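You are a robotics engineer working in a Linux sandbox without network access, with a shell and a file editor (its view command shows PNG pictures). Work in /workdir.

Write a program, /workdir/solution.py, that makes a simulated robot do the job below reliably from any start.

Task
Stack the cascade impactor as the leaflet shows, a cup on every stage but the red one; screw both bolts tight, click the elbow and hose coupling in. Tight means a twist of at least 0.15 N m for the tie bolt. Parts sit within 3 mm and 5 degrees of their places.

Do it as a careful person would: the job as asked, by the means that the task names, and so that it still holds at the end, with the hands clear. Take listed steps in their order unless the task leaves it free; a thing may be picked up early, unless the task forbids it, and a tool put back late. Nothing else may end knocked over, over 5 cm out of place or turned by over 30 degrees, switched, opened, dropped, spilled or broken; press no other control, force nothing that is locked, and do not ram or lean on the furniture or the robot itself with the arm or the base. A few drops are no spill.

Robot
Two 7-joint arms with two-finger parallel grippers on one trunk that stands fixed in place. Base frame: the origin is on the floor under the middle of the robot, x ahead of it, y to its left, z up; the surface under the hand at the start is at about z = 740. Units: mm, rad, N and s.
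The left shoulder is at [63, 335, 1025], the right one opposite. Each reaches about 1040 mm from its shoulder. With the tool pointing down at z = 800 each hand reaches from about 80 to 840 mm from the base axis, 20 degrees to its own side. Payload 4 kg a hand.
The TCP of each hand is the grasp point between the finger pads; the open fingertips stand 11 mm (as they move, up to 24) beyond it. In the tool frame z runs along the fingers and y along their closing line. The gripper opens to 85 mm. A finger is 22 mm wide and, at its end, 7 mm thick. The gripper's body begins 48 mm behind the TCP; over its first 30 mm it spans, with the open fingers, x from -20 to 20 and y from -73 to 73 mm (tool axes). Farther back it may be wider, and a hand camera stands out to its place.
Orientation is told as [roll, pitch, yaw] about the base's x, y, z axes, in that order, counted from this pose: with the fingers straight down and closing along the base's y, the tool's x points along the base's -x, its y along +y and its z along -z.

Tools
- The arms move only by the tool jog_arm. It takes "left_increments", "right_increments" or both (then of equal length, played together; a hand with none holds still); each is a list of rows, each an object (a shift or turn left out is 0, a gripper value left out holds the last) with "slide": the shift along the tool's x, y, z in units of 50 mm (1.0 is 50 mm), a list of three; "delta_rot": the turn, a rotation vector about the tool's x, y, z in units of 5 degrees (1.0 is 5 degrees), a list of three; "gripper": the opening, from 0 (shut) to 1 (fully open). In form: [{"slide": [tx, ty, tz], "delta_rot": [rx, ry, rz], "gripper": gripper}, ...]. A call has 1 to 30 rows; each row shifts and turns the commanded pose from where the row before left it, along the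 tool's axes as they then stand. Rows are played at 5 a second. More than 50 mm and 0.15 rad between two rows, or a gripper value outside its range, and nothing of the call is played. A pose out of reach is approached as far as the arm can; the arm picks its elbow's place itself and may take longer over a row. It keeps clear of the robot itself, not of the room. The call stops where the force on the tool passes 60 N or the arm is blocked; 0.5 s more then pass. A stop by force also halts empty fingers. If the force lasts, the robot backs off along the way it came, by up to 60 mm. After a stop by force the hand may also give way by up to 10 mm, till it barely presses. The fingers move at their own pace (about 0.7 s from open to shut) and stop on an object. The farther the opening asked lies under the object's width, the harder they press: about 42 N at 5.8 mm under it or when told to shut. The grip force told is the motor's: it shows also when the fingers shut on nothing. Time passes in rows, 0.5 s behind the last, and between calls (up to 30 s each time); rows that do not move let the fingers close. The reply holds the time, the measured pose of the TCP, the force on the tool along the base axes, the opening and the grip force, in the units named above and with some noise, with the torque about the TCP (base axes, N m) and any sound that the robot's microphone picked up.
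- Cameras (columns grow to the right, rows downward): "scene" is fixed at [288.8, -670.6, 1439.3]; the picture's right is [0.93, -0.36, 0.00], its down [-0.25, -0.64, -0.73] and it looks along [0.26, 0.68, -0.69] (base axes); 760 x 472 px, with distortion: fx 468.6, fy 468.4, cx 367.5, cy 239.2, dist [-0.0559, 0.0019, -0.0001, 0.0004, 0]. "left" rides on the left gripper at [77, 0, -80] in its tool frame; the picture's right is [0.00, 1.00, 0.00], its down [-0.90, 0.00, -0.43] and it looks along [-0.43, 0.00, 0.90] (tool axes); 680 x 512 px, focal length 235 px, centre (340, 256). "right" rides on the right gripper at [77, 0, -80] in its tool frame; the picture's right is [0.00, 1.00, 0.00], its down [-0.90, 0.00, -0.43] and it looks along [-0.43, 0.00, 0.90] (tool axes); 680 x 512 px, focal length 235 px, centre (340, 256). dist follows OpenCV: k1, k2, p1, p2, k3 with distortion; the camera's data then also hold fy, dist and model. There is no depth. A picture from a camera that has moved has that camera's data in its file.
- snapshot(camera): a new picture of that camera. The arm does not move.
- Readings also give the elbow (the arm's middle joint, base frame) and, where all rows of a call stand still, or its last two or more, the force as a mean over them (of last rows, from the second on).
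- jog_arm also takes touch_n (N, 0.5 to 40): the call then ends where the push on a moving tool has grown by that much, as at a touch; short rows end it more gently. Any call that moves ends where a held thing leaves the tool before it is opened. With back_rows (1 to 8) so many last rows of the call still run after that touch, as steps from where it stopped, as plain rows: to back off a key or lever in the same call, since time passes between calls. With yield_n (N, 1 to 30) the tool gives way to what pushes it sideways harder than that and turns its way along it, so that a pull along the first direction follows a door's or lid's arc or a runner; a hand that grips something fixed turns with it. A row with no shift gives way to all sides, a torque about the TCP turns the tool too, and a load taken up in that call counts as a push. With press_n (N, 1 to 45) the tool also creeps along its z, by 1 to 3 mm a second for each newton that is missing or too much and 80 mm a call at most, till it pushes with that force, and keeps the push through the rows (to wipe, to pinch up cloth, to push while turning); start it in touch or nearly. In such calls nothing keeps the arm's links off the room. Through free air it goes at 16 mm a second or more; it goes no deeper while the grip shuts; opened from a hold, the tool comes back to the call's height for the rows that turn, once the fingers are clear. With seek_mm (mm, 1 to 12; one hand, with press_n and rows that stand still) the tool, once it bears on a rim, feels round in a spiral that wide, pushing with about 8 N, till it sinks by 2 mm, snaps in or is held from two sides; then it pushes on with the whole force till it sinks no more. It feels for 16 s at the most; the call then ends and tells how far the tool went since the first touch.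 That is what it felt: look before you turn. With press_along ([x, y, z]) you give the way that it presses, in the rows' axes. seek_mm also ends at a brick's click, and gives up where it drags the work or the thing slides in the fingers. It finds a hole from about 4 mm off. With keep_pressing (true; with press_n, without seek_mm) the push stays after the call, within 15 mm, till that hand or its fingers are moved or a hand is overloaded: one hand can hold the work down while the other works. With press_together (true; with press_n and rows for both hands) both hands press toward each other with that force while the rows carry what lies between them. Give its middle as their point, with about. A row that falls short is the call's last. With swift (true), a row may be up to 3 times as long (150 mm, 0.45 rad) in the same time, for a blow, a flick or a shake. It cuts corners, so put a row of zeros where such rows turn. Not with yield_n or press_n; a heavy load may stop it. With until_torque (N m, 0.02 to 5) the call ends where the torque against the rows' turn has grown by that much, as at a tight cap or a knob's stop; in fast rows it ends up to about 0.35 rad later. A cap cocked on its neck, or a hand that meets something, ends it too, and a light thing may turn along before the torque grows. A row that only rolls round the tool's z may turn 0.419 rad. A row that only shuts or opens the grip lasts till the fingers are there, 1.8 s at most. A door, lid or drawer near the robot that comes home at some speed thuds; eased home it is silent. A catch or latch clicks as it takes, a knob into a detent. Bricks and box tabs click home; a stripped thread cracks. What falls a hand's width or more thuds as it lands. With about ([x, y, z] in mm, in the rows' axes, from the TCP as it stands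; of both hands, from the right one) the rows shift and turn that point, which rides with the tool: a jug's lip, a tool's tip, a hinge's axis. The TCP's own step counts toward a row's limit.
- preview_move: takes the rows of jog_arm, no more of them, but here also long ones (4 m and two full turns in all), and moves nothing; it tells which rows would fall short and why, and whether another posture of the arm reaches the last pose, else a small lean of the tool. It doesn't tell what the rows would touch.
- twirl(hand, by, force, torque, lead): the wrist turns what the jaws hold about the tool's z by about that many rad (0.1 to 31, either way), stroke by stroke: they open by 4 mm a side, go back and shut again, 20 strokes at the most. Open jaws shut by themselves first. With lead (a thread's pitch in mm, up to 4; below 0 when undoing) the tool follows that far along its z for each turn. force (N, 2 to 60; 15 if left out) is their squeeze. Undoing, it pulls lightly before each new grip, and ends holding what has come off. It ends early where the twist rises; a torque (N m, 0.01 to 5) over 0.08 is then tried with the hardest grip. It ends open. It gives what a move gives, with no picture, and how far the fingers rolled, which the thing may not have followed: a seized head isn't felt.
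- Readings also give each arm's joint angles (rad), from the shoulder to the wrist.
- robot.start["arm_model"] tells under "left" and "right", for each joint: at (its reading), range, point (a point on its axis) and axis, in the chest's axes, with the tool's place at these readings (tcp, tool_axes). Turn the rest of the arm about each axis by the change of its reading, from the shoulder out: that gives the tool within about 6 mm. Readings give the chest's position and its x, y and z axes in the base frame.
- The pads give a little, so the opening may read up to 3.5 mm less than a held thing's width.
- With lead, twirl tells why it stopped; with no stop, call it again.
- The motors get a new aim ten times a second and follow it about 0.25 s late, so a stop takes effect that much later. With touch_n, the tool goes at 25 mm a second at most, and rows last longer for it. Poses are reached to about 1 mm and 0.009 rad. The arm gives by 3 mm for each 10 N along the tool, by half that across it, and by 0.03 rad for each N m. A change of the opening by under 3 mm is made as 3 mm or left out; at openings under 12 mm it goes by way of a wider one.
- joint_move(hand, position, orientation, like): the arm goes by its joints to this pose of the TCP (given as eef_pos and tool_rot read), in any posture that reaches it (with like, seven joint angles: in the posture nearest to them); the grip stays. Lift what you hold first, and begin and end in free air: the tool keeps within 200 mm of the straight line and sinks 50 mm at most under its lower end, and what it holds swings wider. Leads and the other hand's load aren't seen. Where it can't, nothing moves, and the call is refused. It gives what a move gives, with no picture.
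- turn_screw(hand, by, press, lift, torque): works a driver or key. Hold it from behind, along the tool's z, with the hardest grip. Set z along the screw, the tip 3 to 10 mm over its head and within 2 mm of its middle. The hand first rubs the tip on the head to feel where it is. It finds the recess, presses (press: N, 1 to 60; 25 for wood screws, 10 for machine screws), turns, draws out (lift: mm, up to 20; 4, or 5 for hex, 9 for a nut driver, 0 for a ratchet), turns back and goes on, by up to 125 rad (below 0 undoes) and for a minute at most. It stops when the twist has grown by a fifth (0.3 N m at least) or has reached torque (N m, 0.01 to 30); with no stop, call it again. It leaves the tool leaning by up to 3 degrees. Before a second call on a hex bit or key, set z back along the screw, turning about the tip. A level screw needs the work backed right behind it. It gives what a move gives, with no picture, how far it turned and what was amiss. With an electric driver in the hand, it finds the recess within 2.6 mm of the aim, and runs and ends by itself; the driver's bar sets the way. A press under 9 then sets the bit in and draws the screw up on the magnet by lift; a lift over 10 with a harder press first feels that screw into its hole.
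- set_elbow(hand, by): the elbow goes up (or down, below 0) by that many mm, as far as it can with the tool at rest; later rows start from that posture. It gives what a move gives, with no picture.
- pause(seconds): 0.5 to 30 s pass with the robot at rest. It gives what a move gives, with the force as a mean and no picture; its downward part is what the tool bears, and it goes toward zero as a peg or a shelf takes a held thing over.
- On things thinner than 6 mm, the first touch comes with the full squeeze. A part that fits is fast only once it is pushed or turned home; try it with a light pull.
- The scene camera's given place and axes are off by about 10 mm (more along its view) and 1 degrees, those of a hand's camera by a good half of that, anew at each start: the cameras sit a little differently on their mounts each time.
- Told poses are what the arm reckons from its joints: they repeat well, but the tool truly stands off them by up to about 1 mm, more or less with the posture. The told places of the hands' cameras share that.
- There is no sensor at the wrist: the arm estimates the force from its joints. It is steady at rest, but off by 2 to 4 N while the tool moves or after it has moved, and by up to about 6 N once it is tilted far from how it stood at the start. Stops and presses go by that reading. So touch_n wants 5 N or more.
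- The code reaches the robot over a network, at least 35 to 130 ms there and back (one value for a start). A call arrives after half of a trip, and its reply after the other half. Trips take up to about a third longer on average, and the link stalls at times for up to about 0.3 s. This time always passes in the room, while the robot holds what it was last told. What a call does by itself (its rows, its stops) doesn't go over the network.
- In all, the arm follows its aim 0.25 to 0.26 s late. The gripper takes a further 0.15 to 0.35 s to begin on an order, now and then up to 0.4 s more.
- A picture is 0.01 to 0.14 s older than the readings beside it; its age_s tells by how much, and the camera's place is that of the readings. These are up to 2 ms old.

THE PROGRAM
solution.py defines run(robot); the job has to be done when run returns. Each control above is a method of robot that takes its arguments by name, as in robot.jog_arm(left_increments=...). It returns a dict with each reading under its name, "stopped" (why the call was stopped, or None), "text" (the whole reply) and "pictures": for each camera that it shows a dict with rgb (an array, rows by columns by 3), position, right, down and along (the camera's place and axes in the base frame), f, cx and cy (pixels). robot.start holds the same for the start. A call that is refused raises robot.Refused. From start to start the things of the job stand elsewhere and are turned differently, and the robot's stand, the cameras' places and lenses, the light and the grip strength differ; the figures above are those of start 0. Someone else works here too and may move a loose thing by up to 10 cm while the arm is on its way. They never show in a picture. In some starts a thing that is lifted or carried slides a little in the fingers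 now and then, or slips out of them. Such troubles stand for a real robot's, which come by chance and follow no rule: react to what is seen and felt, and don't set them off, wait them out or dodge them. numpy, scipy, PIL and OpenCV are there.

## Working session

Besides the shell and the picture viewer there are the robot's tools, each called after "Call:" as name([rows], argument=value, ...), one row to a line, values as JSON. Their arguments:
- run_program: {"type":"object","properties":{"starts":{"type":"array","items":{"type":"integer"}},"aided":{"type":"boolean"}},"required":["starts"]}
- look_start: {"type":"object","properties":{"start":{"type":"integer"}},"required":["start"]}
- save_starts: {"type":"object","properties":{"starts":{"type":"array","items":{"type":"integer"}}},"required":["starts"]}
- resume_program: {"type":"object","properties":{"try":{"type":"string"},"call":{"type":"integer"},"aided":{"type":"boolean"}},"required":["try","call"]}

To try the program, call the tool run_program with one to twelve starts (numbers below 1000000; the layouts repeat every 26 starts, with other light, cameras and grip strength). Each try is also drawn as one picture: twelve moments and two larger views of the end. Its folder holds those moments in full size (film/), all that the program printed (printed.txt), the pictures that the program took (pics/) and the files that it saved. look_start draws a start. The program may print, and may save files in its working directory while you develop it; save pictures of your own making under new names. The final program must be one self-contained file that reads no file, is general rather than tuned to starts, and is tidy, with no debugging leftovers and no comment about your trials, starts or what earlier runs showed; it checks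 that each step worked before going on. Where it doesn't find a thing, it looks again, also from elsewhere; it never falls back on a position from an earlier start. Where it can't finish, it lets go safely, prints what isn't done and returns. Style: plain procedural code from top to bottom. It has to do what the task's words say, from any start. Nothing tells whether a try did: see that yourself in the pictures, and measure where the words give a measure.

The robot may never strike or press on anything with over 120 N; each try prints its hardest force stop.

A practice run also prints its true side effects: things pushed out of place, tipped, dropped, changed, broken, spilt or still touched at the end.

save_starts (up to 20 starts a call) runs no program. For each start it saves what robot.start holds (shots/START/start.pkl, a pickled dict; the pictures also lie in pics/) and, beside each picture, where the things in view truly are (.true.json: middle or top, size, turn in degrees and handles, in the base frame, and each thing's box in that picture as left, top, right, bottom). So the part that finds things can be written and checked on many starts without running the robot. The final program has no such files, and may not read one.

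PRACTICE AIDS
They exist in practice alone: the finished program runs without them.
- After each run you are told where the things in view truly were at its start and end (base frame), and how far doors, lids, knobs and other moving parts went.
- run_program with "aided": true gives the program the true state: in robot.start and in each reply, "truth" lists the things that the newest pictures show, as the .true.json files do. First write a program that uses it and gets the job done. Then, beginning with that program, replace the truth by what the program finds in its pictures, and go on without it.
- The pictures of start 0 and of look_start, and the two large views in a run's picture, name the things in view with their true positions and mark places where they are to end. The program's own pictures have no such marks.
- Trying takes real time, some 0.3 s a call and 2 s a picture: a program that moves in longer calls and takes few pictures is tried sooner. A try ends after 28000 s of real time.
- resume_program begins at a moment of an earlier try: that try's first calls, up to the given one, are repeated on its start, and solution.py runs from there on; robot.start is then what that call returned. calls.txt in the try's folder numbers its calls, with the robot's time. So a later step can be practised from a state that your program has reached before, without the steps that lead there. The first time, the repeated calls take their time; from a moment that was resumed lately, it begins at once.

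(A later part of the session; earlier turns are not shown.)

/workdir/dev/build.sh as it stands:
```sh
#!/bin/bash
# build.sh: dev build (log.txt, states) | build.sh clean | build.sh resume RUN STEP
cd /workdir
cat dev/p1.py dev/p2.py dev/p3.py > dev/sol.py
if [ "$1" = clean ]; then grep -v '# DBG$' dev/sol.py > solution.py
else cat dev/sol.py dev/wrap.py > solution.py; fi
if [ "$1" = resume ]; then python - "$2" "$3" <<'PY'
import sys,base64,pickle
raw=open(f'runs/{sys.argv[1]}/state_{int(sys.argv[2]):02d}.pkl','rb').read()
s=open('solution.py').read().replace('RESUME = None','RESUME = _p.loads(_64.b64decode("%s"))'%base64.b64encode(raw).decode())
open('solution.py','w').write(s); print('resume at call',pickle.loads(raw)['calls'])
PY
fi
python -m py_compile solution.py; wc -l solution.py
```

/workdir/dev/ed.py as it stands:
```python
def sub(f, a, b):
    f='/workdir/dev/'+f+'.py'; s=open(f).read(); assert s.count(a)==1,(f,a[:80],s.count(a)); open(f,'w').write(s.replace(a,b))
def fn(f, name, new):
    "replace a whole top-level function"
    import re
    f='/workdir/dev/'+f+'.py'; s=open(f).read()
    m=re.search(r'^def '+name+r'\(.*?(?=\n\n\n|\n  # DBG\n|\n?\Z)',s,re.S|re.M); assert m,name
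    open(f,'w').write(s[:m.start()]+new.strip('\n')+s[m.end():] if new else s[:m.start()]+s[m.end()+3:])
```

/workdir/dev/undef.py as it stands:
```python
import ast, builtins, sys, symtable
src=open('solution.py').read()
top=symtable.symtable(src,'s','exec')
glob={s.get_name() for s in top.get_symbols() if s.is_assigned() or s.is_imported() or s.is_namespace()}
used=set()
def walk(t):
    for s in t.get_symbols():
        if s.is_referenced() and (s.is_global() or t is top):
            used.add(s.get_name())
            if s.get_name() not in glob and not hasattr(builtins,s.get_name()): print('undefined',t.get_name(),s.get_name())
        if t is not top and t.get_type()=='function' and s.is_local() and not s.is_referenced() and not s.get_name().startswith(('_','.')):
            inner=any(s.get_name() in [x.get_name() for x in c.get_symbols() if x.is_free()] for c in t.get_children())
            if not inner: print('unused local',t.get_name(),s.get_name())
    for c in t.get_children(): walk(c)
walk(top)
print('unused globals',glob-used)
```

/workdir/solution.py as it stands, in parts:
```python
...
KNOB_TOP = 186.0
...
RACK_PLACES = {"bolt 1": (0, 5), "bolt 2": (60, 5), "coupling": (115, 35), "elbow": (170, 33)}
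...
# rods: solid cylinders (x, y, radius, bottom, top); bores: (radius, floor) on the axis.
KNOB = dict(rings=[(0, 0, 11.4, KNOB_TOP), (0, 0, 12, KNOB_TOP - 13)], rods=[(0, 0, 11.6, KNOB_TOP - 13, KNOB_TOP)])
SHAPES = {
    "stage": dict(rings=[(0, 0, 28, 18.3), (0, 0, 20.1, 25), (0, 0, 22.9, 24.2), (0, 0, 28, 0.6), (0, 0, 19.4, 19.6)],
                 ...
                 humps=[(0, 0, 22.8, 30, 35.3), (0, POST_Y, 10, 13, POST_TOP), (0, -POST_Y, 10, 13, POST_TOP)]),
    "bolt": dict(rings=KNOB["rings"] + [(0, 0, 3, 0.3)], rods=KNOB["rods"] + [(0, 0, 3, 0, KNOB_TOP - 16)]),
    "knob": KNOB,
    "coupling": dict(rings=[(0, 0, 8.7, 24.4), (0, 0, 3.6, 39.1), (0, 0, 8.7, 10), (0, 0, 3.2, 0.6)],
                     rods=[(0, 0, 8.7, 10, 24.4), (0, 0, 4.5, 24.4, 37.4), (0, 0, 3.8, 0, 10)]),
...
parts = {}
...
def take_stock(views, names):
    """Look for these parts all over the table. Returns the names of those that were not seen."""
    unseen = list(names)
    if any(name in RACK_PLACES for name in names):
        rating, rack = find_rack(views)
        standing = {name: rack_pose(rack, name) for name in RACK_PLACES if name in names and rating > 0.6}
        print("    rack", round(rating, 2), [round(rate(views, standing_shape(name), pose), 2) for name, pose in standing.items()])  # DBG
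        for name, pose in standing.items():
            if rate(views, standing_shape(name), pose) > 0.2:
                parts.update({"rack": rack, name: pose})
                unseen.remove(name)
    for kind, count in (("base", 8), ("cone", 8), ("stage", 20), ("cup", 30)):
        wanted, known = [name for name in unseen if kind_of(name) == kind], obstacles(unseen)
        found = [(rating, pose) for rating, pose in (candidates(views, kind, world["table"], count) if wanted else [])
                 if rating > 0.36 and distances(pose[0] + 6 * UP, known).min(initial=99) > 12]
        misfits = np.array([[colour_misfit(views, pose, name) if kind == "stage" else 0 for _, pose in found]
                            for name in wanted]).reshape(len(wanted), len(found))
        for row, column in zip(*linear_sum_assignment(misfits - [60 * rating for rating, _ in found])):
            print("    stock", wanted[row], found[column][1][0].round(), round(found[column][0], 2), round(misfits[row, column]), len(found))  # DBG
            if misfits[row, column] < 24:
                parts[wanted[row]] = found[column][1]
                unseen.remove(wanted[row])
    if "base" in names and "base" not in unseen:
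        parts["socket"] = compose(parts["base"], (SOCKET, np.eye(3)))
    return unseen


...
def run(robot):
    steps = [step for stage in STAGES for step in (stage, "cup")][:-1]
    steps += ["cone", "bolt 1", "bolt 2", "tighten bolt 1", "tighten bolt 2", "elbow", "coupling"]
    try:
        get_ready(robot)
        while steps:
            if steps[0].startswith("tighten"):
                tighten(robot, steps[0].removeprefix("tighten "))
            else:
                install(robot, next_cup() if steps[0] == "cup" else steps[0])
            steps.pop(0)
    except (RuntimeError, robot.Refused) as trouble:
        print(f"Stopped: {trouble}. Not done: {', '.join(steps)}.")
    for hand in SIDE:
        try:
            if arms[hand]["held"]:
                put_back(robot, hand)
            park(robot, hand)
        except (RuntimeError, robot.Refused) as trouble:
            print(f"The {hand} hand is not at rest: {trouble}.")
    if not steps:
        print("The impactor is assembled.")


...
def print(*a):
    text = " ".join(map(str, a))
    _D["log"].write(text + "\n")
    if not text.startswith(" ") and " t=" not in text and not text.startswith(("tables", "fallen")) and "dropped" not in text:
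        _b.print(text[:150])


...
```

```bash
cd /workdir; for f in runs/03[0-9]_*/log.txt runs/02[4-9]_*/log.txt; do [ -f $f ] && awk -v f=$f '/ t=.* at \[/{cur=$0} /slipped/{sl=1} /== step/{sl=0; st=$0} /sight .* r=0\.[0-2]/{ if(!sl) print f, st, "|", $0}' $f; done | cut -c1-170 | head -30; grep -l "moved\|someone" runs/*/printed.txt 2>/dev/null | head -3
```

```text
runs/032_start15/log.txt  == step 5 blue call 115 real 394 cpu 44 |     sight blue r=0.04 moved [6.  6.9 0. ] yaw 0.0 
runs/034_start56/log.txt  == step 6 cup 1 call 202 real 631 cpu 91 |     sight cup 1 r=0.06 moved [2.9 0.8 0. ] yaw 0.0 
runs/034_start60/log.txt  == step 10 cup 2 call 291 real 962 cpu 106 |     sight cup 2 r=0.02 moved [ 3.5 -4.6  0. ] yaw 0.0 
runs/038_start204/log.txt  == step 8 cup 2 call 135 real 466 cpu 41 |     sight cup 2 r=0.03 moved [ 4.6 -8.1  0. ] yaw 0.0 
runs/038_start63/log.txt  == step 4 cup 5 call 85 real 344 cpu 45 |     sight cup 5 r=0.02 moved [ 5.1 -3.   0. ] yaw 0.0 
runs/038_start64/log.txt  == step 1 black call 26 real 114 cpu 32 |     sight black r=0.05 moved [ 6.3 -5.3  0. ] yaw 0.0 
runs/038_start64/log.txt  == step 16 cone call 372 real 1171 cpu 87 |     sight bolt 1 r=0.14 moved [ 4.7 -5.3  0. ] yaw -0.0 
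runs/025_start40/log.txt  |     sight black r=0.01 moved [ 1.1 -1.8  0. ] yaw 0.0 
runs/028_start18/log.txt  == step 1 black call 26 real 105 cpu 25 |     sight black r=0.06 moved [4.3 4.1 0. ] yaw 0.0 
runs/028_start21/log.txt  == step 5 blue call 87 real 291 cpu 34 |     sight blue r=0.03 moved [-5.6  6.2  0. ] yaw 0.0 
runs/028_start23/log.txt  == step 10 cup 1 call 176 real 549 cpu 41 |     sight cup 1 r=0.04 moved [ 5.8 -3.8  0. ] yaw 0.0 
runs/028_start24/log.txt  == step 3 purple call 58 real 194 cpu 30 |     sight purple r=0.02 moved [5.4 6.1 0. ] yaw 0.0 
runs/029_start22/log.txt  |     sight cone r=0.11 moved [6.1 3.  0. ] yaw 8.0 
runs/017_start0/printed.txt
runs/018_start13/printed.txt
runs/018_start19/printed.txt
```

```bash
cd /workdir/dev; python - <<'EOF'
from ed import *
sub('p1','''    "bolt": dict(rings=KNOB["rings"] + [(0, 0, 3, 0.3)], rods=KNOB["rods"] + [(0, 0, 3, 0, KNOB_TOP - 16)]),
    "knob": KNOB,
''','''    "bolt": dict(rings=[(0, 0, 11.4, KNOB_TOP), (0, 0, 12, KNOB_TOP - 13), (0, 0, 3, 0.3)],
                 rods=[(0, 0, 3, 0, KNOB_TOP - 16), (0, 0, 11.6, KNOB_TOP - 13, KNOB_TOP)]),
    "knob": dict(rings=[(0, 0, 12, KNOB_TOP), (0, 0, 12, KNOB_TOP - 12)], rods=[(0, 0, 12, KNOB_TOP - 12, KNOB_TOP)]),
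''')
sub('p1','''KNOB = dict(rings=[(0, 0, 11.4, KNOB_TOP), (0, 0, 12, KNOB_TOP - 13)], rods=[(0, 0, 11.6, KNOB_TOP - 13, KNOB_TOP)])
''','')
sub('p3','for name in RACK_PLACES if name in names and rating > 0.6}','for name in RACK_PLACES if name not in stack and rating > 0.6}')
sub('p3','''                parts.update({"rack": rack, name: pose})
                unseen.remove(name)
''','''                parts.update({"rack": rack, name: pose})
                unseen = [each for each in unseen if each != name]
''')
sub('p3','''    except (RuntimeError, robot.Refused) as trouble:
        print(f"Stopped''','''    except Exception as trouble:
        print(f"Stopped''')
sub('p3','''        except (RuntimeError, robot.Refused) as trouble:
            print(f"The {hand}''','''        except Exception as trouble:
            print(f"The {hand}''')
EOF
./build.sh clean; cd ..; python dev/undef.py | tail -8; awk 'length>120{print FILENAME": "FNR": "length}' solution.py; grep -n "DBG\|truth\|reply\"\]" solution.py; cp solution.py dev/sol_040_clean.py; for i in 1 2 3; do cp dev/p$i.py dev/p${i}_040.bak; done
```

```text
1587 solution.py
unused local sight_load shifts
unused local slot_way shank
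unused local slot_way outward
unused local slot_way front
unused local centre_stack position
unused local centre_stack rotation
unused local stand_up kind
unused globals {'run'}
```

Call:
run_program(starts=[210,211,212,213,214,215,216,217,218,219,220,221])

```text
start 210: the program ran to its end; ended at 1112 s after 347 calls; force stops 0; side effects: none; picture: runs/040_start210/film.png
truly, at the start (base frame, mm): black filter stage middle [545.0, 184.0, 753.0], turned -151.0 degrees; collection cup middle [605.0, -183.0, 746.0], turned -5.0 degrees; purple jet stage middle [780.0, -26.0, 753.0], turned -39.0 degrees; collection cup middle [465.0, 131.0, 746.0], turned -100.0 degrees; blue jet stage middle [645.0, 306.0, 753.0], turned -109.0 degrees; collection cup middle [470.0, -360.0, 746.0], turned -12.0 degrees; green jet stage middle [547.0, 95.0, 753.0], turned 80.0 degrees; collection cup middle [692.0, -393.0, 746.0], turned -98.0 degrees; yellow jet stage middle [650.0, 396.0, 753.0], turned -65.0 degrees; collection cup middle [503.0, -150.0, 746.0], turned -180.0 degrees; orange jet stage middle [532.0, 404.0, 753.0], turned -108.0 degrees; collection cup middle [562.0, -253.0, 746.0], turned 64.0 degrees; red jet stage middle [468.0, 42.0, 753.0], turned 96.0 degrees; inlet cone middle [775.0, 252.0, 769.0], turned 30.0 degrees; tie bolt middle [724.0, -148.0, 838.0], turned -94.0 degrees; tie bolt middle [719.0, -208.0, 838.0], turned -94.0 degrees
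truly, at the end (base frame, mm): black filter stage middle [650.0, 31.0, 782.0], turned 179.0 degrees; purple jet stage middle [651.0, 31.0, 802.0], turned -24.0 degrees; blue jet stage middle [651.0, 31.0, 821.0], turned 176.0 degrees; green jet stage middle [651.0, 31.0, 840.0], turned 49.0 degrees; yellow jet stage middle [651.0, 30.0, 859.0], turned -111.0 degrees; orange jet stage middle [651.0, 30.0, 878.0], turned -109.0 degrees; red jet stage middle [650.0, 30.0, 897.0], turned 94.0 degrees; inlet cone middle [650.0, 30.0, 932.0], turned 90.0 degrees; tie bolt middle [650.0, 76.0, 855.0], turned -105.0 degrees; tie bolt middle [650.0, -16.0, 855.0], turned -75.0 degrees; throat elbow middle [638.0, 30.0, 984.0], turned -90.0 degrees; hose coupling middle [613.0, -34.0, 777.0], turned 53.0 degrees; basket tube middle [650.0, -500.0, 787.0], turned -90.0 degrees; parts holder middle [718.0, -233.0, 762.0], turned -94.0 degrees; top plate middle [520.0, -590.0, 753.0], turned -78.0 degrees
The impactor is assembled.

start 211: the program ran to its end; ended at 1268 s after 448 calls; force stops 0; side effects: none; picture: runs/040_start211/film.png
truly, at the start (base frame, mm): black filter stage middle [559.0, 135.0, 753.0], turned 60.0 degrees; collection cup middle [548.0, -171.0, 746.0], turned 38.0 degrees; purple jet stage middle [464.0, 69.0, 753.0], turned -116.0 degrees; collection cup middle [479.0, -335.0, 746.0], turned -164.0 degrees; blue jet stage middle [429.0, 232.0, 753.0], turned -29.0 degrees; collection cup middle [460.0, -236.0, 746.0], turned 87.0 degrees; green jet stage middle [790.0, -8.0, 753.0], turned 36.0 degrees; collection cup middle [621.0, -142.0, 746.0], turned 165.0 degrees; yellow jet stage middle [508.0, -42.0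, 753.0], turned -142.0 degrees; collection cup middle [771.0, -85.0, 746.0], turned 2.0 degrees; orange jet stage middle [805.0, 263.0, 753.0], turned 99.0 degrees; collection cup middle [552.0, -325.0, 746.0], turned -17.0 degrees; red jet stage middle [657.0, 215.0, 753.0], turned -156.0 degrees; inlet cone middle [794.0, 122.0, 769.0], turned -64.0 degrees; tie bolt middle [713.0, -199.0, 838.0], turned -87.0 degrees; tie bolt middle [716.0, -258.0, 838.0], turned -87.0 degrees
truly, at the end (base frame, mm): black filter stage middle [651.0, -20.0, 782.0], turned 0.0 degrees; purple jet stage middle [651.0, -21.0, 802.0], turned -146.0 degrees; blue jet stage middle [652.0, -21.0, 821.0], turned 60.0 degrees; green jet stage middle [652.0, -21.0, 840.0], turned 7.0 degrees; yellow jet stage middle [652.0, -20.0, 859.0], turned -157.0 degrees; orange jet stage middle [651.0, -20.0, 878.0], turned 53.0 degrees; red jet stage middle [651.0, -20.0, 897.0], turned -176.0 degrees; inlet cone middle [650.0, -20.0, 932.0], turned -90.0 degrees; tie bolt middle [650.0, 26.0, 855.0], turned -109.0 degrees; tie bolt middle [650.0, -66.0, 855.0], turned -60.0 degrees; throat elbow middle [639.0, -20.0, 984.0], turned -89.0 degrees; hose coupling middle [613.0, -84.0, 777.0], turned 87.0 degrees; parts holder middle [717.0, -284.0, 762.0], turned -88.0 degrees
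cup 2 slipped out of the fingers; trying again
bolt 1 slipped out of the fingers; trying again
The impactor is assembled.

start 212: the program ran to its end; ended at 1101 s after 344 calls; force stops 0; side effects: none; picture: runs/040_start212/film.png
truly, at the start (base frame, mm): black filter stage middle [567.0, 384.0, 753.0], turned -142.0 degrees; collection cup middle [721.0, -479.0, 746.0], turned 73.0 degrees; purple jet stage middle [663.0, 108.0, 753.0], turned -178.0 degrees; collection cup middle [557.0, -67.0, 746.0], turned 36.0 degrees; blue jet stage middle [598.0, 277.0, 753.0], turned -117.0 degrees; collection cup middle [538.0, -174.0, 746.0], turned 127.0 degrees; green jet stage middle [841.0, -184.0, 753.0], turned -74.0 degrees; collection cup middle [820.0, -416.0, 746.0], turned -121.0 degrees; yellow jet stage middle [809.0, 138.0, 753.0], turned -21.0 degrees; collection cup middle [562.0, -464.0, 746.0], turned -148.0 degrees; orange jet stage middle [550.0, 137.0, 753.0], turned -141.0 degrees; collection cup middle [531.0, -241.0, 746.0], turned -99.0 degrees; red jet stage middle [701.0, 215.0, 753.0], turned -91.0 degrees; inlet cone middle [823.0, 305.0, 769.0], turned 132.0 degrees; tie bolt middle [677.0, -237.0, 838.0], turned -75.0 degrees; tie bolt middle [693.0, -295.0, 838.0], turned -75.0 degrees
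truly, at the end (base frame, mm): black filter stage middle [701.0, -70.0, 782.0], turned 83.0 degrees; purple jet stage middle [701.0, -70.0, 802.0], turned -179.0 degrees; blue jet stage middle [702.0, -70.0, 821.0], turned 168.0 degrees; green jet stage middle [702.0, -70.0, 840.0], turned -75.0 degrees; yellow jet stage middle [702.0, -70.0, 859.0], turned -36.0 degrees; orange jet stage middle [701.0, -70.0, 878.0], turned 145.0 degrees; red jet stage middle [700.0, -70.0, 897.0], turned -75.0 degrees; inlet cone middle [700.0, -70.0, 932.0], turned 90.0 degrees; tie bolt middle [700.0, -24.0, 855.0], turned -15.0 degrees; tie bolt middle [700.0, -116.0, 855.0], turned -44.0 degrees; throat elbow middle [688.0, -70.0, 984.0], turned -90.0 degrees; hose coupling middle [663.0, -134.0, 777.0], turned 111.0 degrees; parts holder middle [700.0, -319.0, 762.0], turned -75.0 degrees
The impactor is assembled.

start 213: the program ran to its end; ended at 1082 s after 339 calls; force stops 0; side effects: none; picture: runs/040_start213/film.png
truly, at the start (base frame, mm): black filter stage middle [463.0, 143.0, 753.0], turned 140.0 degrees; collection cup middle [472.0, -331.0, 746.0], turned -98.0 degrees; purple jet stage middle [513.0, 4.0, 753.0], turned -96.0 degrees; collection cup middle [518.0, -132.0, 746.0], turned 29.0 degrees; blue jet stage middle [594.0, 295.0, 753.0], turned -24.0 degrees; collection cup middle [442.0, -66.0, 746.0], turned 111.0 degrees; green jet stage middle [519.0, -227.0, 753.0], turned 125.0 degrees; collection cup middle [634.0, -317.0, 746.0], turned -149.0 degrees; yellow jet stage middle [619.0, 99.0, 753.0], turned -72.0 degrees; collection cup middle [821.0, -159.0, 746.0], turned -75.0 degrees; orange jet stage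 middle [484.0, 348.0, 753.0], turned 132.0 degrees; collection cup middle [548.0, -371.0, 746.0], turned 126.0 degrees; red jet stage middle [633.0, 204.0, 753.0], turned -163.0 degrees; inlet cone middle [758.0, 189.0, 769.0], turned -44.0 degrees; tie bolt middle [718.0, -244.0, 838.0], turned -82.0 degrees; tie bolt middle [727.0, -304.0, 838.0], turned -82.0 degrees
truly, at the end (base frame, mm): black filter stage middle [651.0, -70.0, 782.0], turned -174.0 degrees; purple jet stage middle [651.0, -70.0, 802.0], turned -80.0 degrees; blue jet stage middle [651.0, -70.0, 821.0], turned -9.0 degrees; green jet stage middle [652.0, -70.0, 840.0], turned 125.0 degrees; yellow jet stage middle [651.0, -70.0, 859.0], turned -87.0 degrees; orange jet stage middle [651.0, -70.0, 878.0], turned 11.0 degrees; red jet stage middle [650.0, -70.0, 897.0], turned -149.0 degrees; inlet cone middle [650.0, -70.0, 932.0], turned -90.0 degrees; tie bolt middle [650.0, -24.0, 855.0], turned -105.0 degrees; tie bolt middle [650.0, -116.0, 855.0], turned -60.0 degrees; throat elbow middle [638.0, -70.0, 984.0], turned -90.0 degrees; hose coupling middle [613.0, -134.0, 777.0], turned 68.0 degrees; parts holder middle [730.0, -328.0, 762.0], turned -82.0 degrees
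The impactor is assembled.

start 214: the program ran to its end; ended at 1169 s after 381 calls; force stops 0; side effects: none; picture: runs/040_start214/film.png
truly, at the start (base frame, mm): black filter stage middle [607.0, 251.0, 753.0], turned 86.0 degrees; collection cup middle [819.0, -396.0, 746.0], turned 106.0 degrees; purple jet stage middle [457.0, -54.0, 753.0], turned 88.0 degrees; collection cup middle [535.0, -253.0, 746.0], turned 7.0 degrees; blue jet stage middle [564.0, 404.0, 753.0], turned 157.0 degrees; collection cup middle [584.0, -387.0, 746.0], turned 39.0 degrees; green jet stage middle [545.0, -178.0, 753.0], turned 154.0 degrees; collection cup middle [501.0, 51.0, 746.0], turned 41.0 degrees; yellow jet stage middle [780.0, -88.0, 753.0], turned 96.0 degrees; collection cup middle [446.0, -230.0, 746.0], turned -154.0 degrees; orange jet stage middle [474.0, 212.0, 753.0], turned 106.0 degrees; collection cup middle [529.0, -32.0, 746.0], turned 91.0 degrees; red jet stage middle [778.0, 268.0, 753.0], turned 137.0 degrees; inlet cone middle [726.0, 111.0, 769.0], turned 87.0 degrees; tie bolt middle [680.0, -235.0, 838.0], turned -87.0 degrees; tie bolt middle [682.0, -295.0, 838.0], turned -87.0 degrees
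truly, at the end (base frame, mm): black filter stage middle [651.0, -70.0, 782.0], turned 11.0 degrees; purple jet stage middle [651.0, -70.0, 802.0], turned 102.0 degrees; blue jet stage middle [652.0, -71.0, 821.0], turned 152.0 degrees; green jet stage middle [651.0, -71.0, 840.0], turned 169.0 degrees; yellow jet stage middle [651.0, -70.0, 859.0], turned 95.0 degrees; orange jet stage middle [651.0, -71.0, 878.0], turned -178.0 degrees; red jet stage middle [650.0, -70.0, 897.0], turned 92.0 degrees; inlet cone middle [650.0, -70.0, 932.0], turned 90.0 degrees; tie bolt middle [650.0, -24.0, 855.0], turned -105.0 degrees; tie bolt middle [650.0, -116.0, 855.0], turned -46.0 degrees; throat elbow middle [638.0, -70.0, 984.0], turned -90.0 degrees; hose coupling middle [613.0, -133.0, 778.0], turned 98.0 degrees; parts holder middle [683.0, -320.0, 762.0], turned -87.0 degrees
cup 3 slipped out of the fingers; trying again
cone slipped out of the fingers; trying again
cone does not sit in its place; trying again
The impactor is assembled.

start 215: the program ran to its end; ended at 1153 s after 382 calls; force stops 0; side effects: none; picture: runs/040_start215/film.png
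truly, at the start (base frame, mm): black filter stage middle [483.0, 258.0, 753.0], turned -24.0 degrees; collection cup middle [598.0, -156.0, 746.0], turned 90.0 degrees; purple jet stage middle [674.0, 159.0, 753.0], turned -60.0 degrees; collection cup middle [624.0, -336.0, 746.0], turned 141.0 degrees; blue jet stage middle [626.0, 339.0, 753.0], turned -92.0 degrees; collection cup middle [660.0, -207.0, 746.0], turned 93.0 degrees; green jet stage middle [516.0, 51.0, 753.0], turned -10.0 degrees; collection cup middle [577.0, -471.0, 746.0], turned -169.0 degrees; yellow jet stage middle [520.0, 161.0, 753.0], turned 72.0 degrees; collection cup middle [751.0, -73.0, 746.0], turned -164.0 degrees; orange jet stage middle [504.0, 413.0, 753.0], turned 8.0 degrees; collection cup middle [489.0, -138.0, 746.0], turned -40.0 degrees; red jet stage middle [597.0, 251.0, 753.0], turned -172.0 degrees; inlet cone middle [768.0, 130.0, 769.0], turned -91.0 degrees; tie bolt middle [743.0, -176.0, 838.0], turned -94.0 degrees; tie bolt middle [739.0, -236.0, 838.0], turned -94.0 degrees
truly, at the end (base frame, mm): black filter stage middle [651.0, -20.0, 782.0], turned -14.0 degrees; purple jet stage middle [651.0, -21.0, 802.0], turned -90.0 degrees; blue jet stage middle [650.0, -20.0, 821.0], turned -152.0 degrees; green jet stage middle [651.0, -20.0, 840.0], turned 5.0 degrees; yellow jet stage middle [651.0, -20.0, 859.0], turned 57.0 degrees; orange jet stage middle [651.0, -20.0, 878.0], turned 24.0 degrees; red jet stage middle [650.0, -20.0, 897.0], turned 142.0 degrees; inlet cone middle [650.0, -20.0, 932.0], turned -90.0 degrees; tie bolt middle [650.0, 26.0, 855.0], turned -105.0 degrees; tie bolt middle [650.0, -66.0, 855.0], turned -75.0 degrees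; throat elbow middle [638.0, -20.0, 984.0], turned -90.0 degrees; hose coupling middle [613.0, -84.0, 777.0], turned -92.0 degrees
cup 6 slipped out of the fingers; trying again
cup 1 slipped out of the fingers; trying again
The impactor is assembled.

start 216: the program ran to its end; ended at 1171 s after 629 calls; force stops 0; side effects: none; picture: runs/040_start216/film.png
truly, at the start (base frame, mm): black filter stage middle [741.0, 194.0, 753.0], turned 116.0 degrees; collection cup middle [475.0, 1.0, 746.0], turned -33.0 degrees; purple jet stage middle [472.0, 420.0, 753.0], turned 47.0 degrees; collection cup middle [765.0, -78.0, 746.0], turned -44.0 degrees; blue jet stage middle [598.0, 269.0, 753.0], turned -95.0 degrees; collection cup middle [624.0, -111.0, 746.0], turned -150.0 degrees; green jet stage middle [585.0, 189.0, 753.0], turned -101.0 degrees; collection cup middle [503.0, -405.0, 746.0], turned -136.0 degrees; yellow jet stage middle [532.0, 100.0, 753.0], turned 162.0 degrees; collection cup middle [792.0, -206.0, 746.0], turned -21.0 degrees; orange jet stage middle [711.0, 452.0, 753.0], turned -177.0 degrees; collection cup middle [594.0, -324.0, 746.0], turned 71.0 degrees; red jet stage middle [608.0, 363.0, 753.0], turned -96.0 degrees; inlet cone middle [783.0, 21.0, 769.0], turned -22.0 degrees; tie bolt middle [685.0, -183.0, 838.0], turned -90.0 degrees; tie bolt middle [685.0, -243.0, 838.0], turned -90.0 degrees
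truly, at the end (base frame, mm): black filter stage middle [650.0, 30.0, 783.0], turned 55.0 degrees; purple jet stage middle [651.0, 30.0, 802.0], turned -13.0 degrees; blue jet stage middle [651.0, 30.0, 821.0], turned -174.0 degrees; green jet stage middle [651.0, 31.0, 840.0], turned -132.0 degrees; yellow jet stage middle [650.0, 31.0, 859.0], turned 133.0 degrees; orange jet stage middle [650.0, 30.0, 878.0], turned 153.0 degrees; red jet stage middle [650.0, 30.0, 897.0], turned -126.0 degrees; inlet cone middle [853.0, 124.0, 778.0], turned -74.0 degrees; tie bolt middle [685.0, -183.0, 838.0], turned -90.0 degrees; tie bolt middle [685.0, -243.0, 838.0], turned -90.0 degrees; throat elbow middle [675.0, -353.0, 808.0], turned -90.0 degrees; hose coupling middle [686.0, -298.0, 795.0], turned -90.0 degrees; parts holder middle [685.0, -268.0, 762.0], turned -90.0 degrees; basket tube middle [650.0, -500.0, 787.0], turned -90.0 degrees; top plate middle [520.0, -590.0, 753.0], turned -78.0 degrees
cone slipped out of the fingers; trying again
cannot find: cone; trying again
cannot find: cone; trying again
cannot find: cone; trying again
cannot find: cone; trying again
cannot find: cone; trying again
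cannot find: cone; trying again
cannot find: cone; trying again
cannot find: cone; trying again
cannot find: cone; trying again
Stopped: cone could not be put in its place. Not done: cone, bolt 1, bolt 2, tighten bolt 1, tighten bolt 2, elbow, coupling.

start 217: the program ran to its end; ended at 1108 s after 354 calls; force stops 0; side effects: none; picture: runs/040_start217/film.png
truly, at the start (base frame, mm): black filter stage middle [647.0, 290.0, 753.0], turned -77.0 degrees; collection cup middle [738.0, -308.0, 746.0], turned -52.0 degrees; purple jet stage middle [746.0, 367.0, 753.0], turned 18.0 degrees; collection cup middle [621.0, -393.0, 746.0], turned 95.0 degrees; blue jet stage middle [490.0, 478.0, 753.0], turned -18.0 degrees; collection cup middle [532.0, -105.0, 746.0], turned 89.0 degrees; green jet stage middle [784.0, 58.0, 753.0], turned -117.0 degrees; collection cup middle [464.0, -209.0, 746.0], turned -73.0 degrees; yellow jet stage middle [605.0, 171.0, 753.0], turned -128.0 degrees; collection cup middle [545.0, -30.0, 746.0], turned -149.0 degrees; orange jet stage middle [634.0, 473.0, 753.0], turned 170.0 degrees; collection cup middle [531.0, -274.0, 746.0], turned 38.0 degrees; red jet stage middle [766.0, 211.0, 753.0], turned -168.0 degrees; inlet cone middle [484.0, 105.0, 769.0], turned 20.0 degrees; tie bolt middle [635.0, -118.0, 838.0], turned -87.0 degrees; tie bolt middle [638.0, -178.0, 838.0], turned -87.0 degrees
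truly, at the end (base frame, mm): black filter stage middle [651.0, 30.0, 782.0], turned -152.0 degrees; purple jet stage middle [651.0, 30.0, 802.0], turned -26.0 degrees; blue jet stage middle [651.0, 30.0, 821.0], turned -63.0 degrees; green jet stage middle [651.0, 30.0, 840.0], turned -117.0 degrees; yellow jet stage middle [651.0, 31.0, 859.0], turned -113.0 degrees; orange jet stage middle [651.0, 31.0, 878.0], turned 110.0 degrees; red jet stage middle [651.0, 30.0, 897.0], turned 178.0 degrees; inlet cone middle [650.0, 30.0, 932.0], turned 90.0 degrees; tie bolt middle [650.0, 76.0, 855.0], turned -75.0 degrees; tie bolt middle [650.0, -16.0, 855.0], turned -75.0 degrees; throat elbow middle [638.0, 30.0, 984.0], turned -89.0 degrees; hose coupling middle [614.0, -33.0, 777.0], turned -127.0 degrees; parts holder middle [639.0, -203.0, 762.0], turned -87.0 degrees; basket tube middle [650.0, -500.0, 787.0], turned -90.0 degrees; top plate middle [520.0, -590.0, 753.0], turned -78.0 degrees
The impactor is assembled.

start 218: the program ran to its end; ended at 1181 s after 380 calls; force stops 0; side effects: none; picture: runs/040_start218/film.png
truly, at the start (base frame, mm): black filter stage middle [496.0, 175.0, 753.0], turned -150.0 degrees; collection cup middle [535.0, 51.0, 746.0], turned 17.0 degrees; purple jet stage middle [650.0, 123.0, 753.0], turned 81.0 degrees; collection cup middle [524.0, -189.0, 746.0], turned -54.0 degrees; blue jet stage middle [613.0, 210.0, 753.0], turned 118.0 degrees; collection cup middle [581.0, -457.0, 746.0], turned -158.0 degrees; green jet stage middle [456.0, 56.0, 753.0], turned 52.0 degrees; collection cup middle [555.0, -99.0, 746.0], turned -65.0 degrees; yellow jet stage middle [784.0, 94.0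, 753.0], turned -133.0 degrees; collection cup middle [466.0, -115.0, 746.0], turned -147.0 degrees; orange jet stage middle [604.0, 384.0, 753.0], turned 178.0 degrees; collection cup middle [499.0, -19.0, 746.0], turned -2.0 degrees; red jet stage middle [762.0, -109.0, 753.0], turned 30.0 degrees; inlet cone middle [724.0, 271.0, 769.0], turned 108.0 degrees; tie bolt middle [713.0, -213.0, 838.0], turned -123.0 degrees; tie bolt middle [680.0, -263.0, 838.0], turned -123.0 degrees
truly, at the end (base frame, mm): black filter stage middle [650.0, -20.0, 782.0], turned 158.0 degrees; purple jet stage middle [650.0, -20.0, 802.0], turned 81.0 degrees; blue jet stage middle [650.0, -20.0, 821.0], turned 104.0 degrees; green jet stage middle [650.0, -20.0, 840.0], turned 37.0 degrees; yellow jet stage middle [650.0, -20.0, 859.0], turned -148.0 degrees; orange jet stage middle [650.0, -21.0, 878.0], turned 119.0 degrees; red jet stage middle [650.0, -20.0, 897.0], turned 45.0 degrees; inlet cone middle [650.0, -20.0, 932.0], turned 90.0 degrees; tie bolt middle [650.0, 26.0, 855.0], turned -120.0 degrees; tie bolt middle [650.0, -66.0, 855.0], turned -105.0 degrees; throat elbow middle [638.0, -20.0, 984.0], turned -89.0 degrees; hose coupling middle [613.0, -84.0, 777.0], turned -172.0 degrees; parts holder middle [667.0, -284.0, 762.0], turned -123.0 degrees
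cup 4 slipped out of the fingers; trying again
The impactor is assembled.

start 219: the program ran to its end; ended at 1349 s after 489 calls; force stops 0; side effects: none; picture: runs/040_start219/film.png
truly, at the start (base frame, mm): black filter stage middle [526.0, 340.0, 753.0], turned 175.0 degrees; collection cup middle [774.0, -386.0, 746.0], turned 171.0 degrees; purple jet stage middle [764.0, -132.0, 753.0], turned 81.0 degrees; collection cup middle [782.0, -311.0, 746.0], turned -17.0 degrees; blue jet stage middle [469.0, -11.0, 753.0], turned 113.0 degrees; collection cup middle [852.0, -487.0, 746.0], turned 120.0 degrees; green jet stage middle [461.0, -99.0, 753.0], turned -174.0 degrees; collection cup middle [645.0, -434.0, 746.0], turned -169.0 degrees; yellow jet stage middle [507.0, 158.0, 753.0], turned -164.0 degrees; collection cup middle [494.0, -357.0, 746.0], turned -52.0 degrees; orange jet stage middle [593.0, 99.0, 753.0], turned -158.0 degrees; collection cup middle [498.0, -209.0, 746.0], turned 13.0 degrees; red jet stage middle [677.0, 278.0, 753.0], turned -159.0 degrees; inlet cone middle [759.0, 120.0, 769.0], turned -28.0 degrees; tie bolt middle [641.0, -196.0, 838.0], turned -86.0 degrees; tie bolt middle [645.0, -256.0, 838.0], turned -86.0 degrees
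truly, at the end (base frame, mm): black filter stage middle [651.0, -70.0, 782.0], turned 25.0 degrees; purple jet stage middle [652.0, -71.0, 802.0], turned 91.0 degrees; blue jet stage middle [652.0, -71.0, 821.0], turned 102.0 degrees; green jet stage middle [652.0, -71.0, 840.0], turned -175.0 degrees; yellow jet stage middle [652.0, -70.0, 859.0], turned -108.0 degrees; orange jet stage middle [651.0, -70.0, 878.0], turned -173.0 degrees; red jet stage middle [651.0, -70.0, 897.0], turned 157.0 degrees; inlet cone middle [650.0, -70.0, 932.0], turned -90.0 degrees; tie bolt middle [651.0, -24.0, 855.0], turned -105.0 degrees; tie bolt middle [650.0, -116.0, 855.0], turned -60.0 degrees; throat elbow middle [638.0, -70.0, 984.0], turned -89.0 degrees; hose coupling middle [613.0, -134.0, 777.0], turned -114.0 degrees; parts holder middle [646.0, -281.0, 762.0], turned -86.0 degrees
cup 2 slipped out of the fingers; trying again
purple slipped out of the fingers; trying again
blue slipped out of the fingers; trying again
blue slipped out of the fingers; trying again
cup 4 slipped out of the fingers; trying again
The impactor is assembled.

start 220: the program ran to its end; ended at 1000 s after 537 calls; force stops 0; side effects: none; picture: runs/040_start220/film.png
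truly, at the start (base frame, mm): black filter stage middle [493.0, 217.0, 753.0], turned -136.0 degrees; collection cup middle [769.0, -62.0, 746.0], turned -109.0 degrees; purple jet stage middle [664.0, 106.0, 753.0], turned -91.0 degrees; collection cup middle [483.0, -196.0, 746.0], turned 86.0 degrees; blue jet stage middle [616.0, 188.0, 753.0], turned 28.0 degrees; collection cup middle [577.0, -238.0, 746.0], turned -62.0 degrees; green jet stage middle [576.0, 79.0, 753.0], turned 43.0 degrees; collection cup middle [490.0, -309.0, 746.0], turned 171.0 degrees; yellow jet stage middle [645.0, 312.0, 753.0], turned 15.0 degrees; collection cup middle [581.0, -314.0, 746.0], turned 129.0 degrees; orange jet stage middle [522.0, -57.0, 753.0], turned -6.0 degrees; collection cup middle [561.0, -445.0, 746.0], turned -62.0 degrees; red jet stage middle [800.0, 213.0, 753.0], turned -89.0 degrees; inlet cone middle [791.0, 66.0, 769.0], turned 82.0 degrees; tie bolt middle [700.0, -227.0, 838.0], turned -80.0 degrees; tie bolt middle [710.0, -286.0, 838.0], turned -80.0 degrees
truly, at the end (base frame, mm): black filter stage middle [650.0, -70.0, 782.0], turned -121.0 degrees; purple jet stage middle [651.0, -70.0, 802.0], turned -121.0 degrees; blue jet stage middle [652.0, -70.0, 821.0], turned 2.0 degrees; green jet stage middle [652.0, -69.0, 840.0], turned 42.0 degrees; yellow jet stage middle [652.0, -69.0, 859.0], turned -29.0 degrees; orange jet stage middle [652.0, -69.0, 878.0], turned -21.0 degrees; red jet stage middle [652.0, -70.0, 897.0], turned -89.0 degrees; inlet cone middle [652.0, -71.0, 932.0], turned 107.0 degrees; tie bolt middle [700.0, -227.0, 838.0], turned -80.0 degrees; tie bolt middle [710.0, -286.0, 838.0], turned -80.0 degrees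; throat elbow middle [718.0, -396.0, 808.0], turned -80.0 degrees; hose coupling middle [720.0, -340.0, 795.0], turned -80.0 degrees; parts holder middle [715.0, -311.0, 762.0], turned -80.0 degrees
cone did not go into its place; trying again
cone does not sit in its place; trying again
cone does not sit in its place; trying again
cone slipped out of the fingers; trying again
cannot find: cone; trying again
cannot find: cone; trying again
cannot find: cone; trying again
cannot find: cone; trying again
cannot find: cone; trying again
cannot find: cone; trying again
Stopped: cone could not be put in its place. Not done: cone, bolt 1, bolt 2, tighten bolt 1, tighten bolt 2, elbow, coupling.

start 221: the program ran to its end; ended at 1117 s after 364 calls; force stops 0; side effects: none; picture: runs/040_start221/film.png
truly, at the start (base frame, mm): black filter stage middle [508.0, 378.0, 753.0], turned -29.0 degrees; collection cup middle [512.0, 52.0, 746.0], turned -137.0 degrees; purple jet stage middle [562.0, -63.0, 753.0], turned -166.0 degrees; collection cup middle [531.0, -243.0, 746.0], turned 79.0 degrees; blue jet stage middle [620.0, 427.0, 753.0], turned -141.0 degrees; collection cup middle [469.0, -154.0, 746.0], turned -30.0 degrees; green jet stage middle [569.0, 540.0, 753.0], turned -126.0 degrees; collection cup middle [787.0, 122.0, 746.0], turned 33.0 degrees; yellow jet stage middle [543.0, 195.0, 753.0], turned 169.0 degrees; collection cup middle [545.0, -329.0, 746.0], turned 158.0 degrees; orange jet stage middle [750.0, 354.0, 753.0], turned -172.0 degrees; collection cup middle [804.0, 19.0, 746.0], turned -74.0 degrees; red jet stage middle [471.0, 283.0, 753.0], turned -177.0 degrees; inlet cone middle [657.0, 241.0, 769.0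], turned 38.0 degrees; tie bolt middle [695.0, -72.0, 838.0], turned -81.0 degrees; tie bolt middle [705.0, -131.0, 838.0], turned -81.0 degrees
truly, at the end (base frame, mm): black filter stage middle [651.0, 80.0, 782.0], turned -120.0 degrees; purple jet stage middle [651.0, 80.0, 802.0], turned -151.0 degrees; blue jet stage middle [651.0, 80.0, 821.0], turned -171.0 degrees; green jet stage middle [652.0, 80.0, 840.0], turned 160.0 degrees; yellow jet stage middle [652.0, 80.0, 859.0], turned 169.0 degrees; orange jet stage middle [651.0, 80.0, 878.0], turned 159.0 degrees; red jet stage middle [651.0, 80.0, 897.0], turned 157.0 degrees; inlet cone middle [650.0, 80.0, 932.0], turned 90.0 degrees; tie bolt middle [650.0, 126.0, 855.0], turned -75.0 degrees; tie bolt middle [650.0, 34.0, 855.0], turned -75.0 degrees; throat elbow middle [639.0, 80.0, 984.0], turned -90.0 degrees; hose coupling middle [613.0, 16.0, 777.0], turned -95.0 degrees; basket tube middle [650.0, -450.0, 787.0], turned -90.0 degrees; top plate middle [520.0, -540.0, 753.0], turned -78.0 degrees; basket tube middle [650.0, -510.0, 787.0], turned -90.0 degrees; basket tube middle [710.0, -450.0, 787.0], turned -90.0 degrees
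the fingers did not close on cup 2; trying again
The impactor is assembled.
```

```bash
cd /workdir; ls runs/040_start216 runs/040_start216/film; cat dev/mpics.py; grep -n "left the tool\|stopped" runs/040_start216/calls.txt | tail -8 | cut -c1-200; head -3 runs/040_start216/calls.txt | cut -c1-250
```

```text
runs/040_start216:
calls.txt
film
film.png
pics
printed.txt
solution.py

runs/040_start216/film:
00_0s.png
01_35s.png
02_88s.png
03_134s.png
04_189s.png
05_265s.png
06_413s.png
07_571s.png
08_749s.png
09_881s.png
10_1032s.png
11_1171s.png
import sys,glob,cv2,numpy as np
run=sys.argv[1]; out=sys.argv[2]; ims=[]
calls=[int(l.split()[0]) for l in open(f'/workdir/runs/{run}/calls.txt') if 'snapshot' in l]
fs=[f for f in sorted(glob.glob(f'/workdir/runs/{run}/pics/*.png')) if '/000_' not in f]
M=dict(zip(calls,fs))
box=(190,110,490,400)
for n in sys.argv[3:]:
    f=M[int(n)]
    im=cv2.imread(f)[box[1]:box[3],box[0]:box[2]]
    im=cv2.resize(im,None,fx=1.6,fy=1.6,interpolation=cv2.INTER_CUBIC)
    cv2.putText(im,f'call {n} '+f.split('/')[-1][:-4],(4,16),0,0.55,(0,255,255),2); ims.append(im)
while len(ims)%4: ims.append(ims[0]*0)
cv2.imwrite(out,np.vstack([np.hstack(ims[i:i+4]) for i in range(0,len(ims),4)]))
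print(len(calls),len(fs))
1 2.5 s jog_arm
2 6.5 s jog_arm
3 7.5 s jog_arm
```

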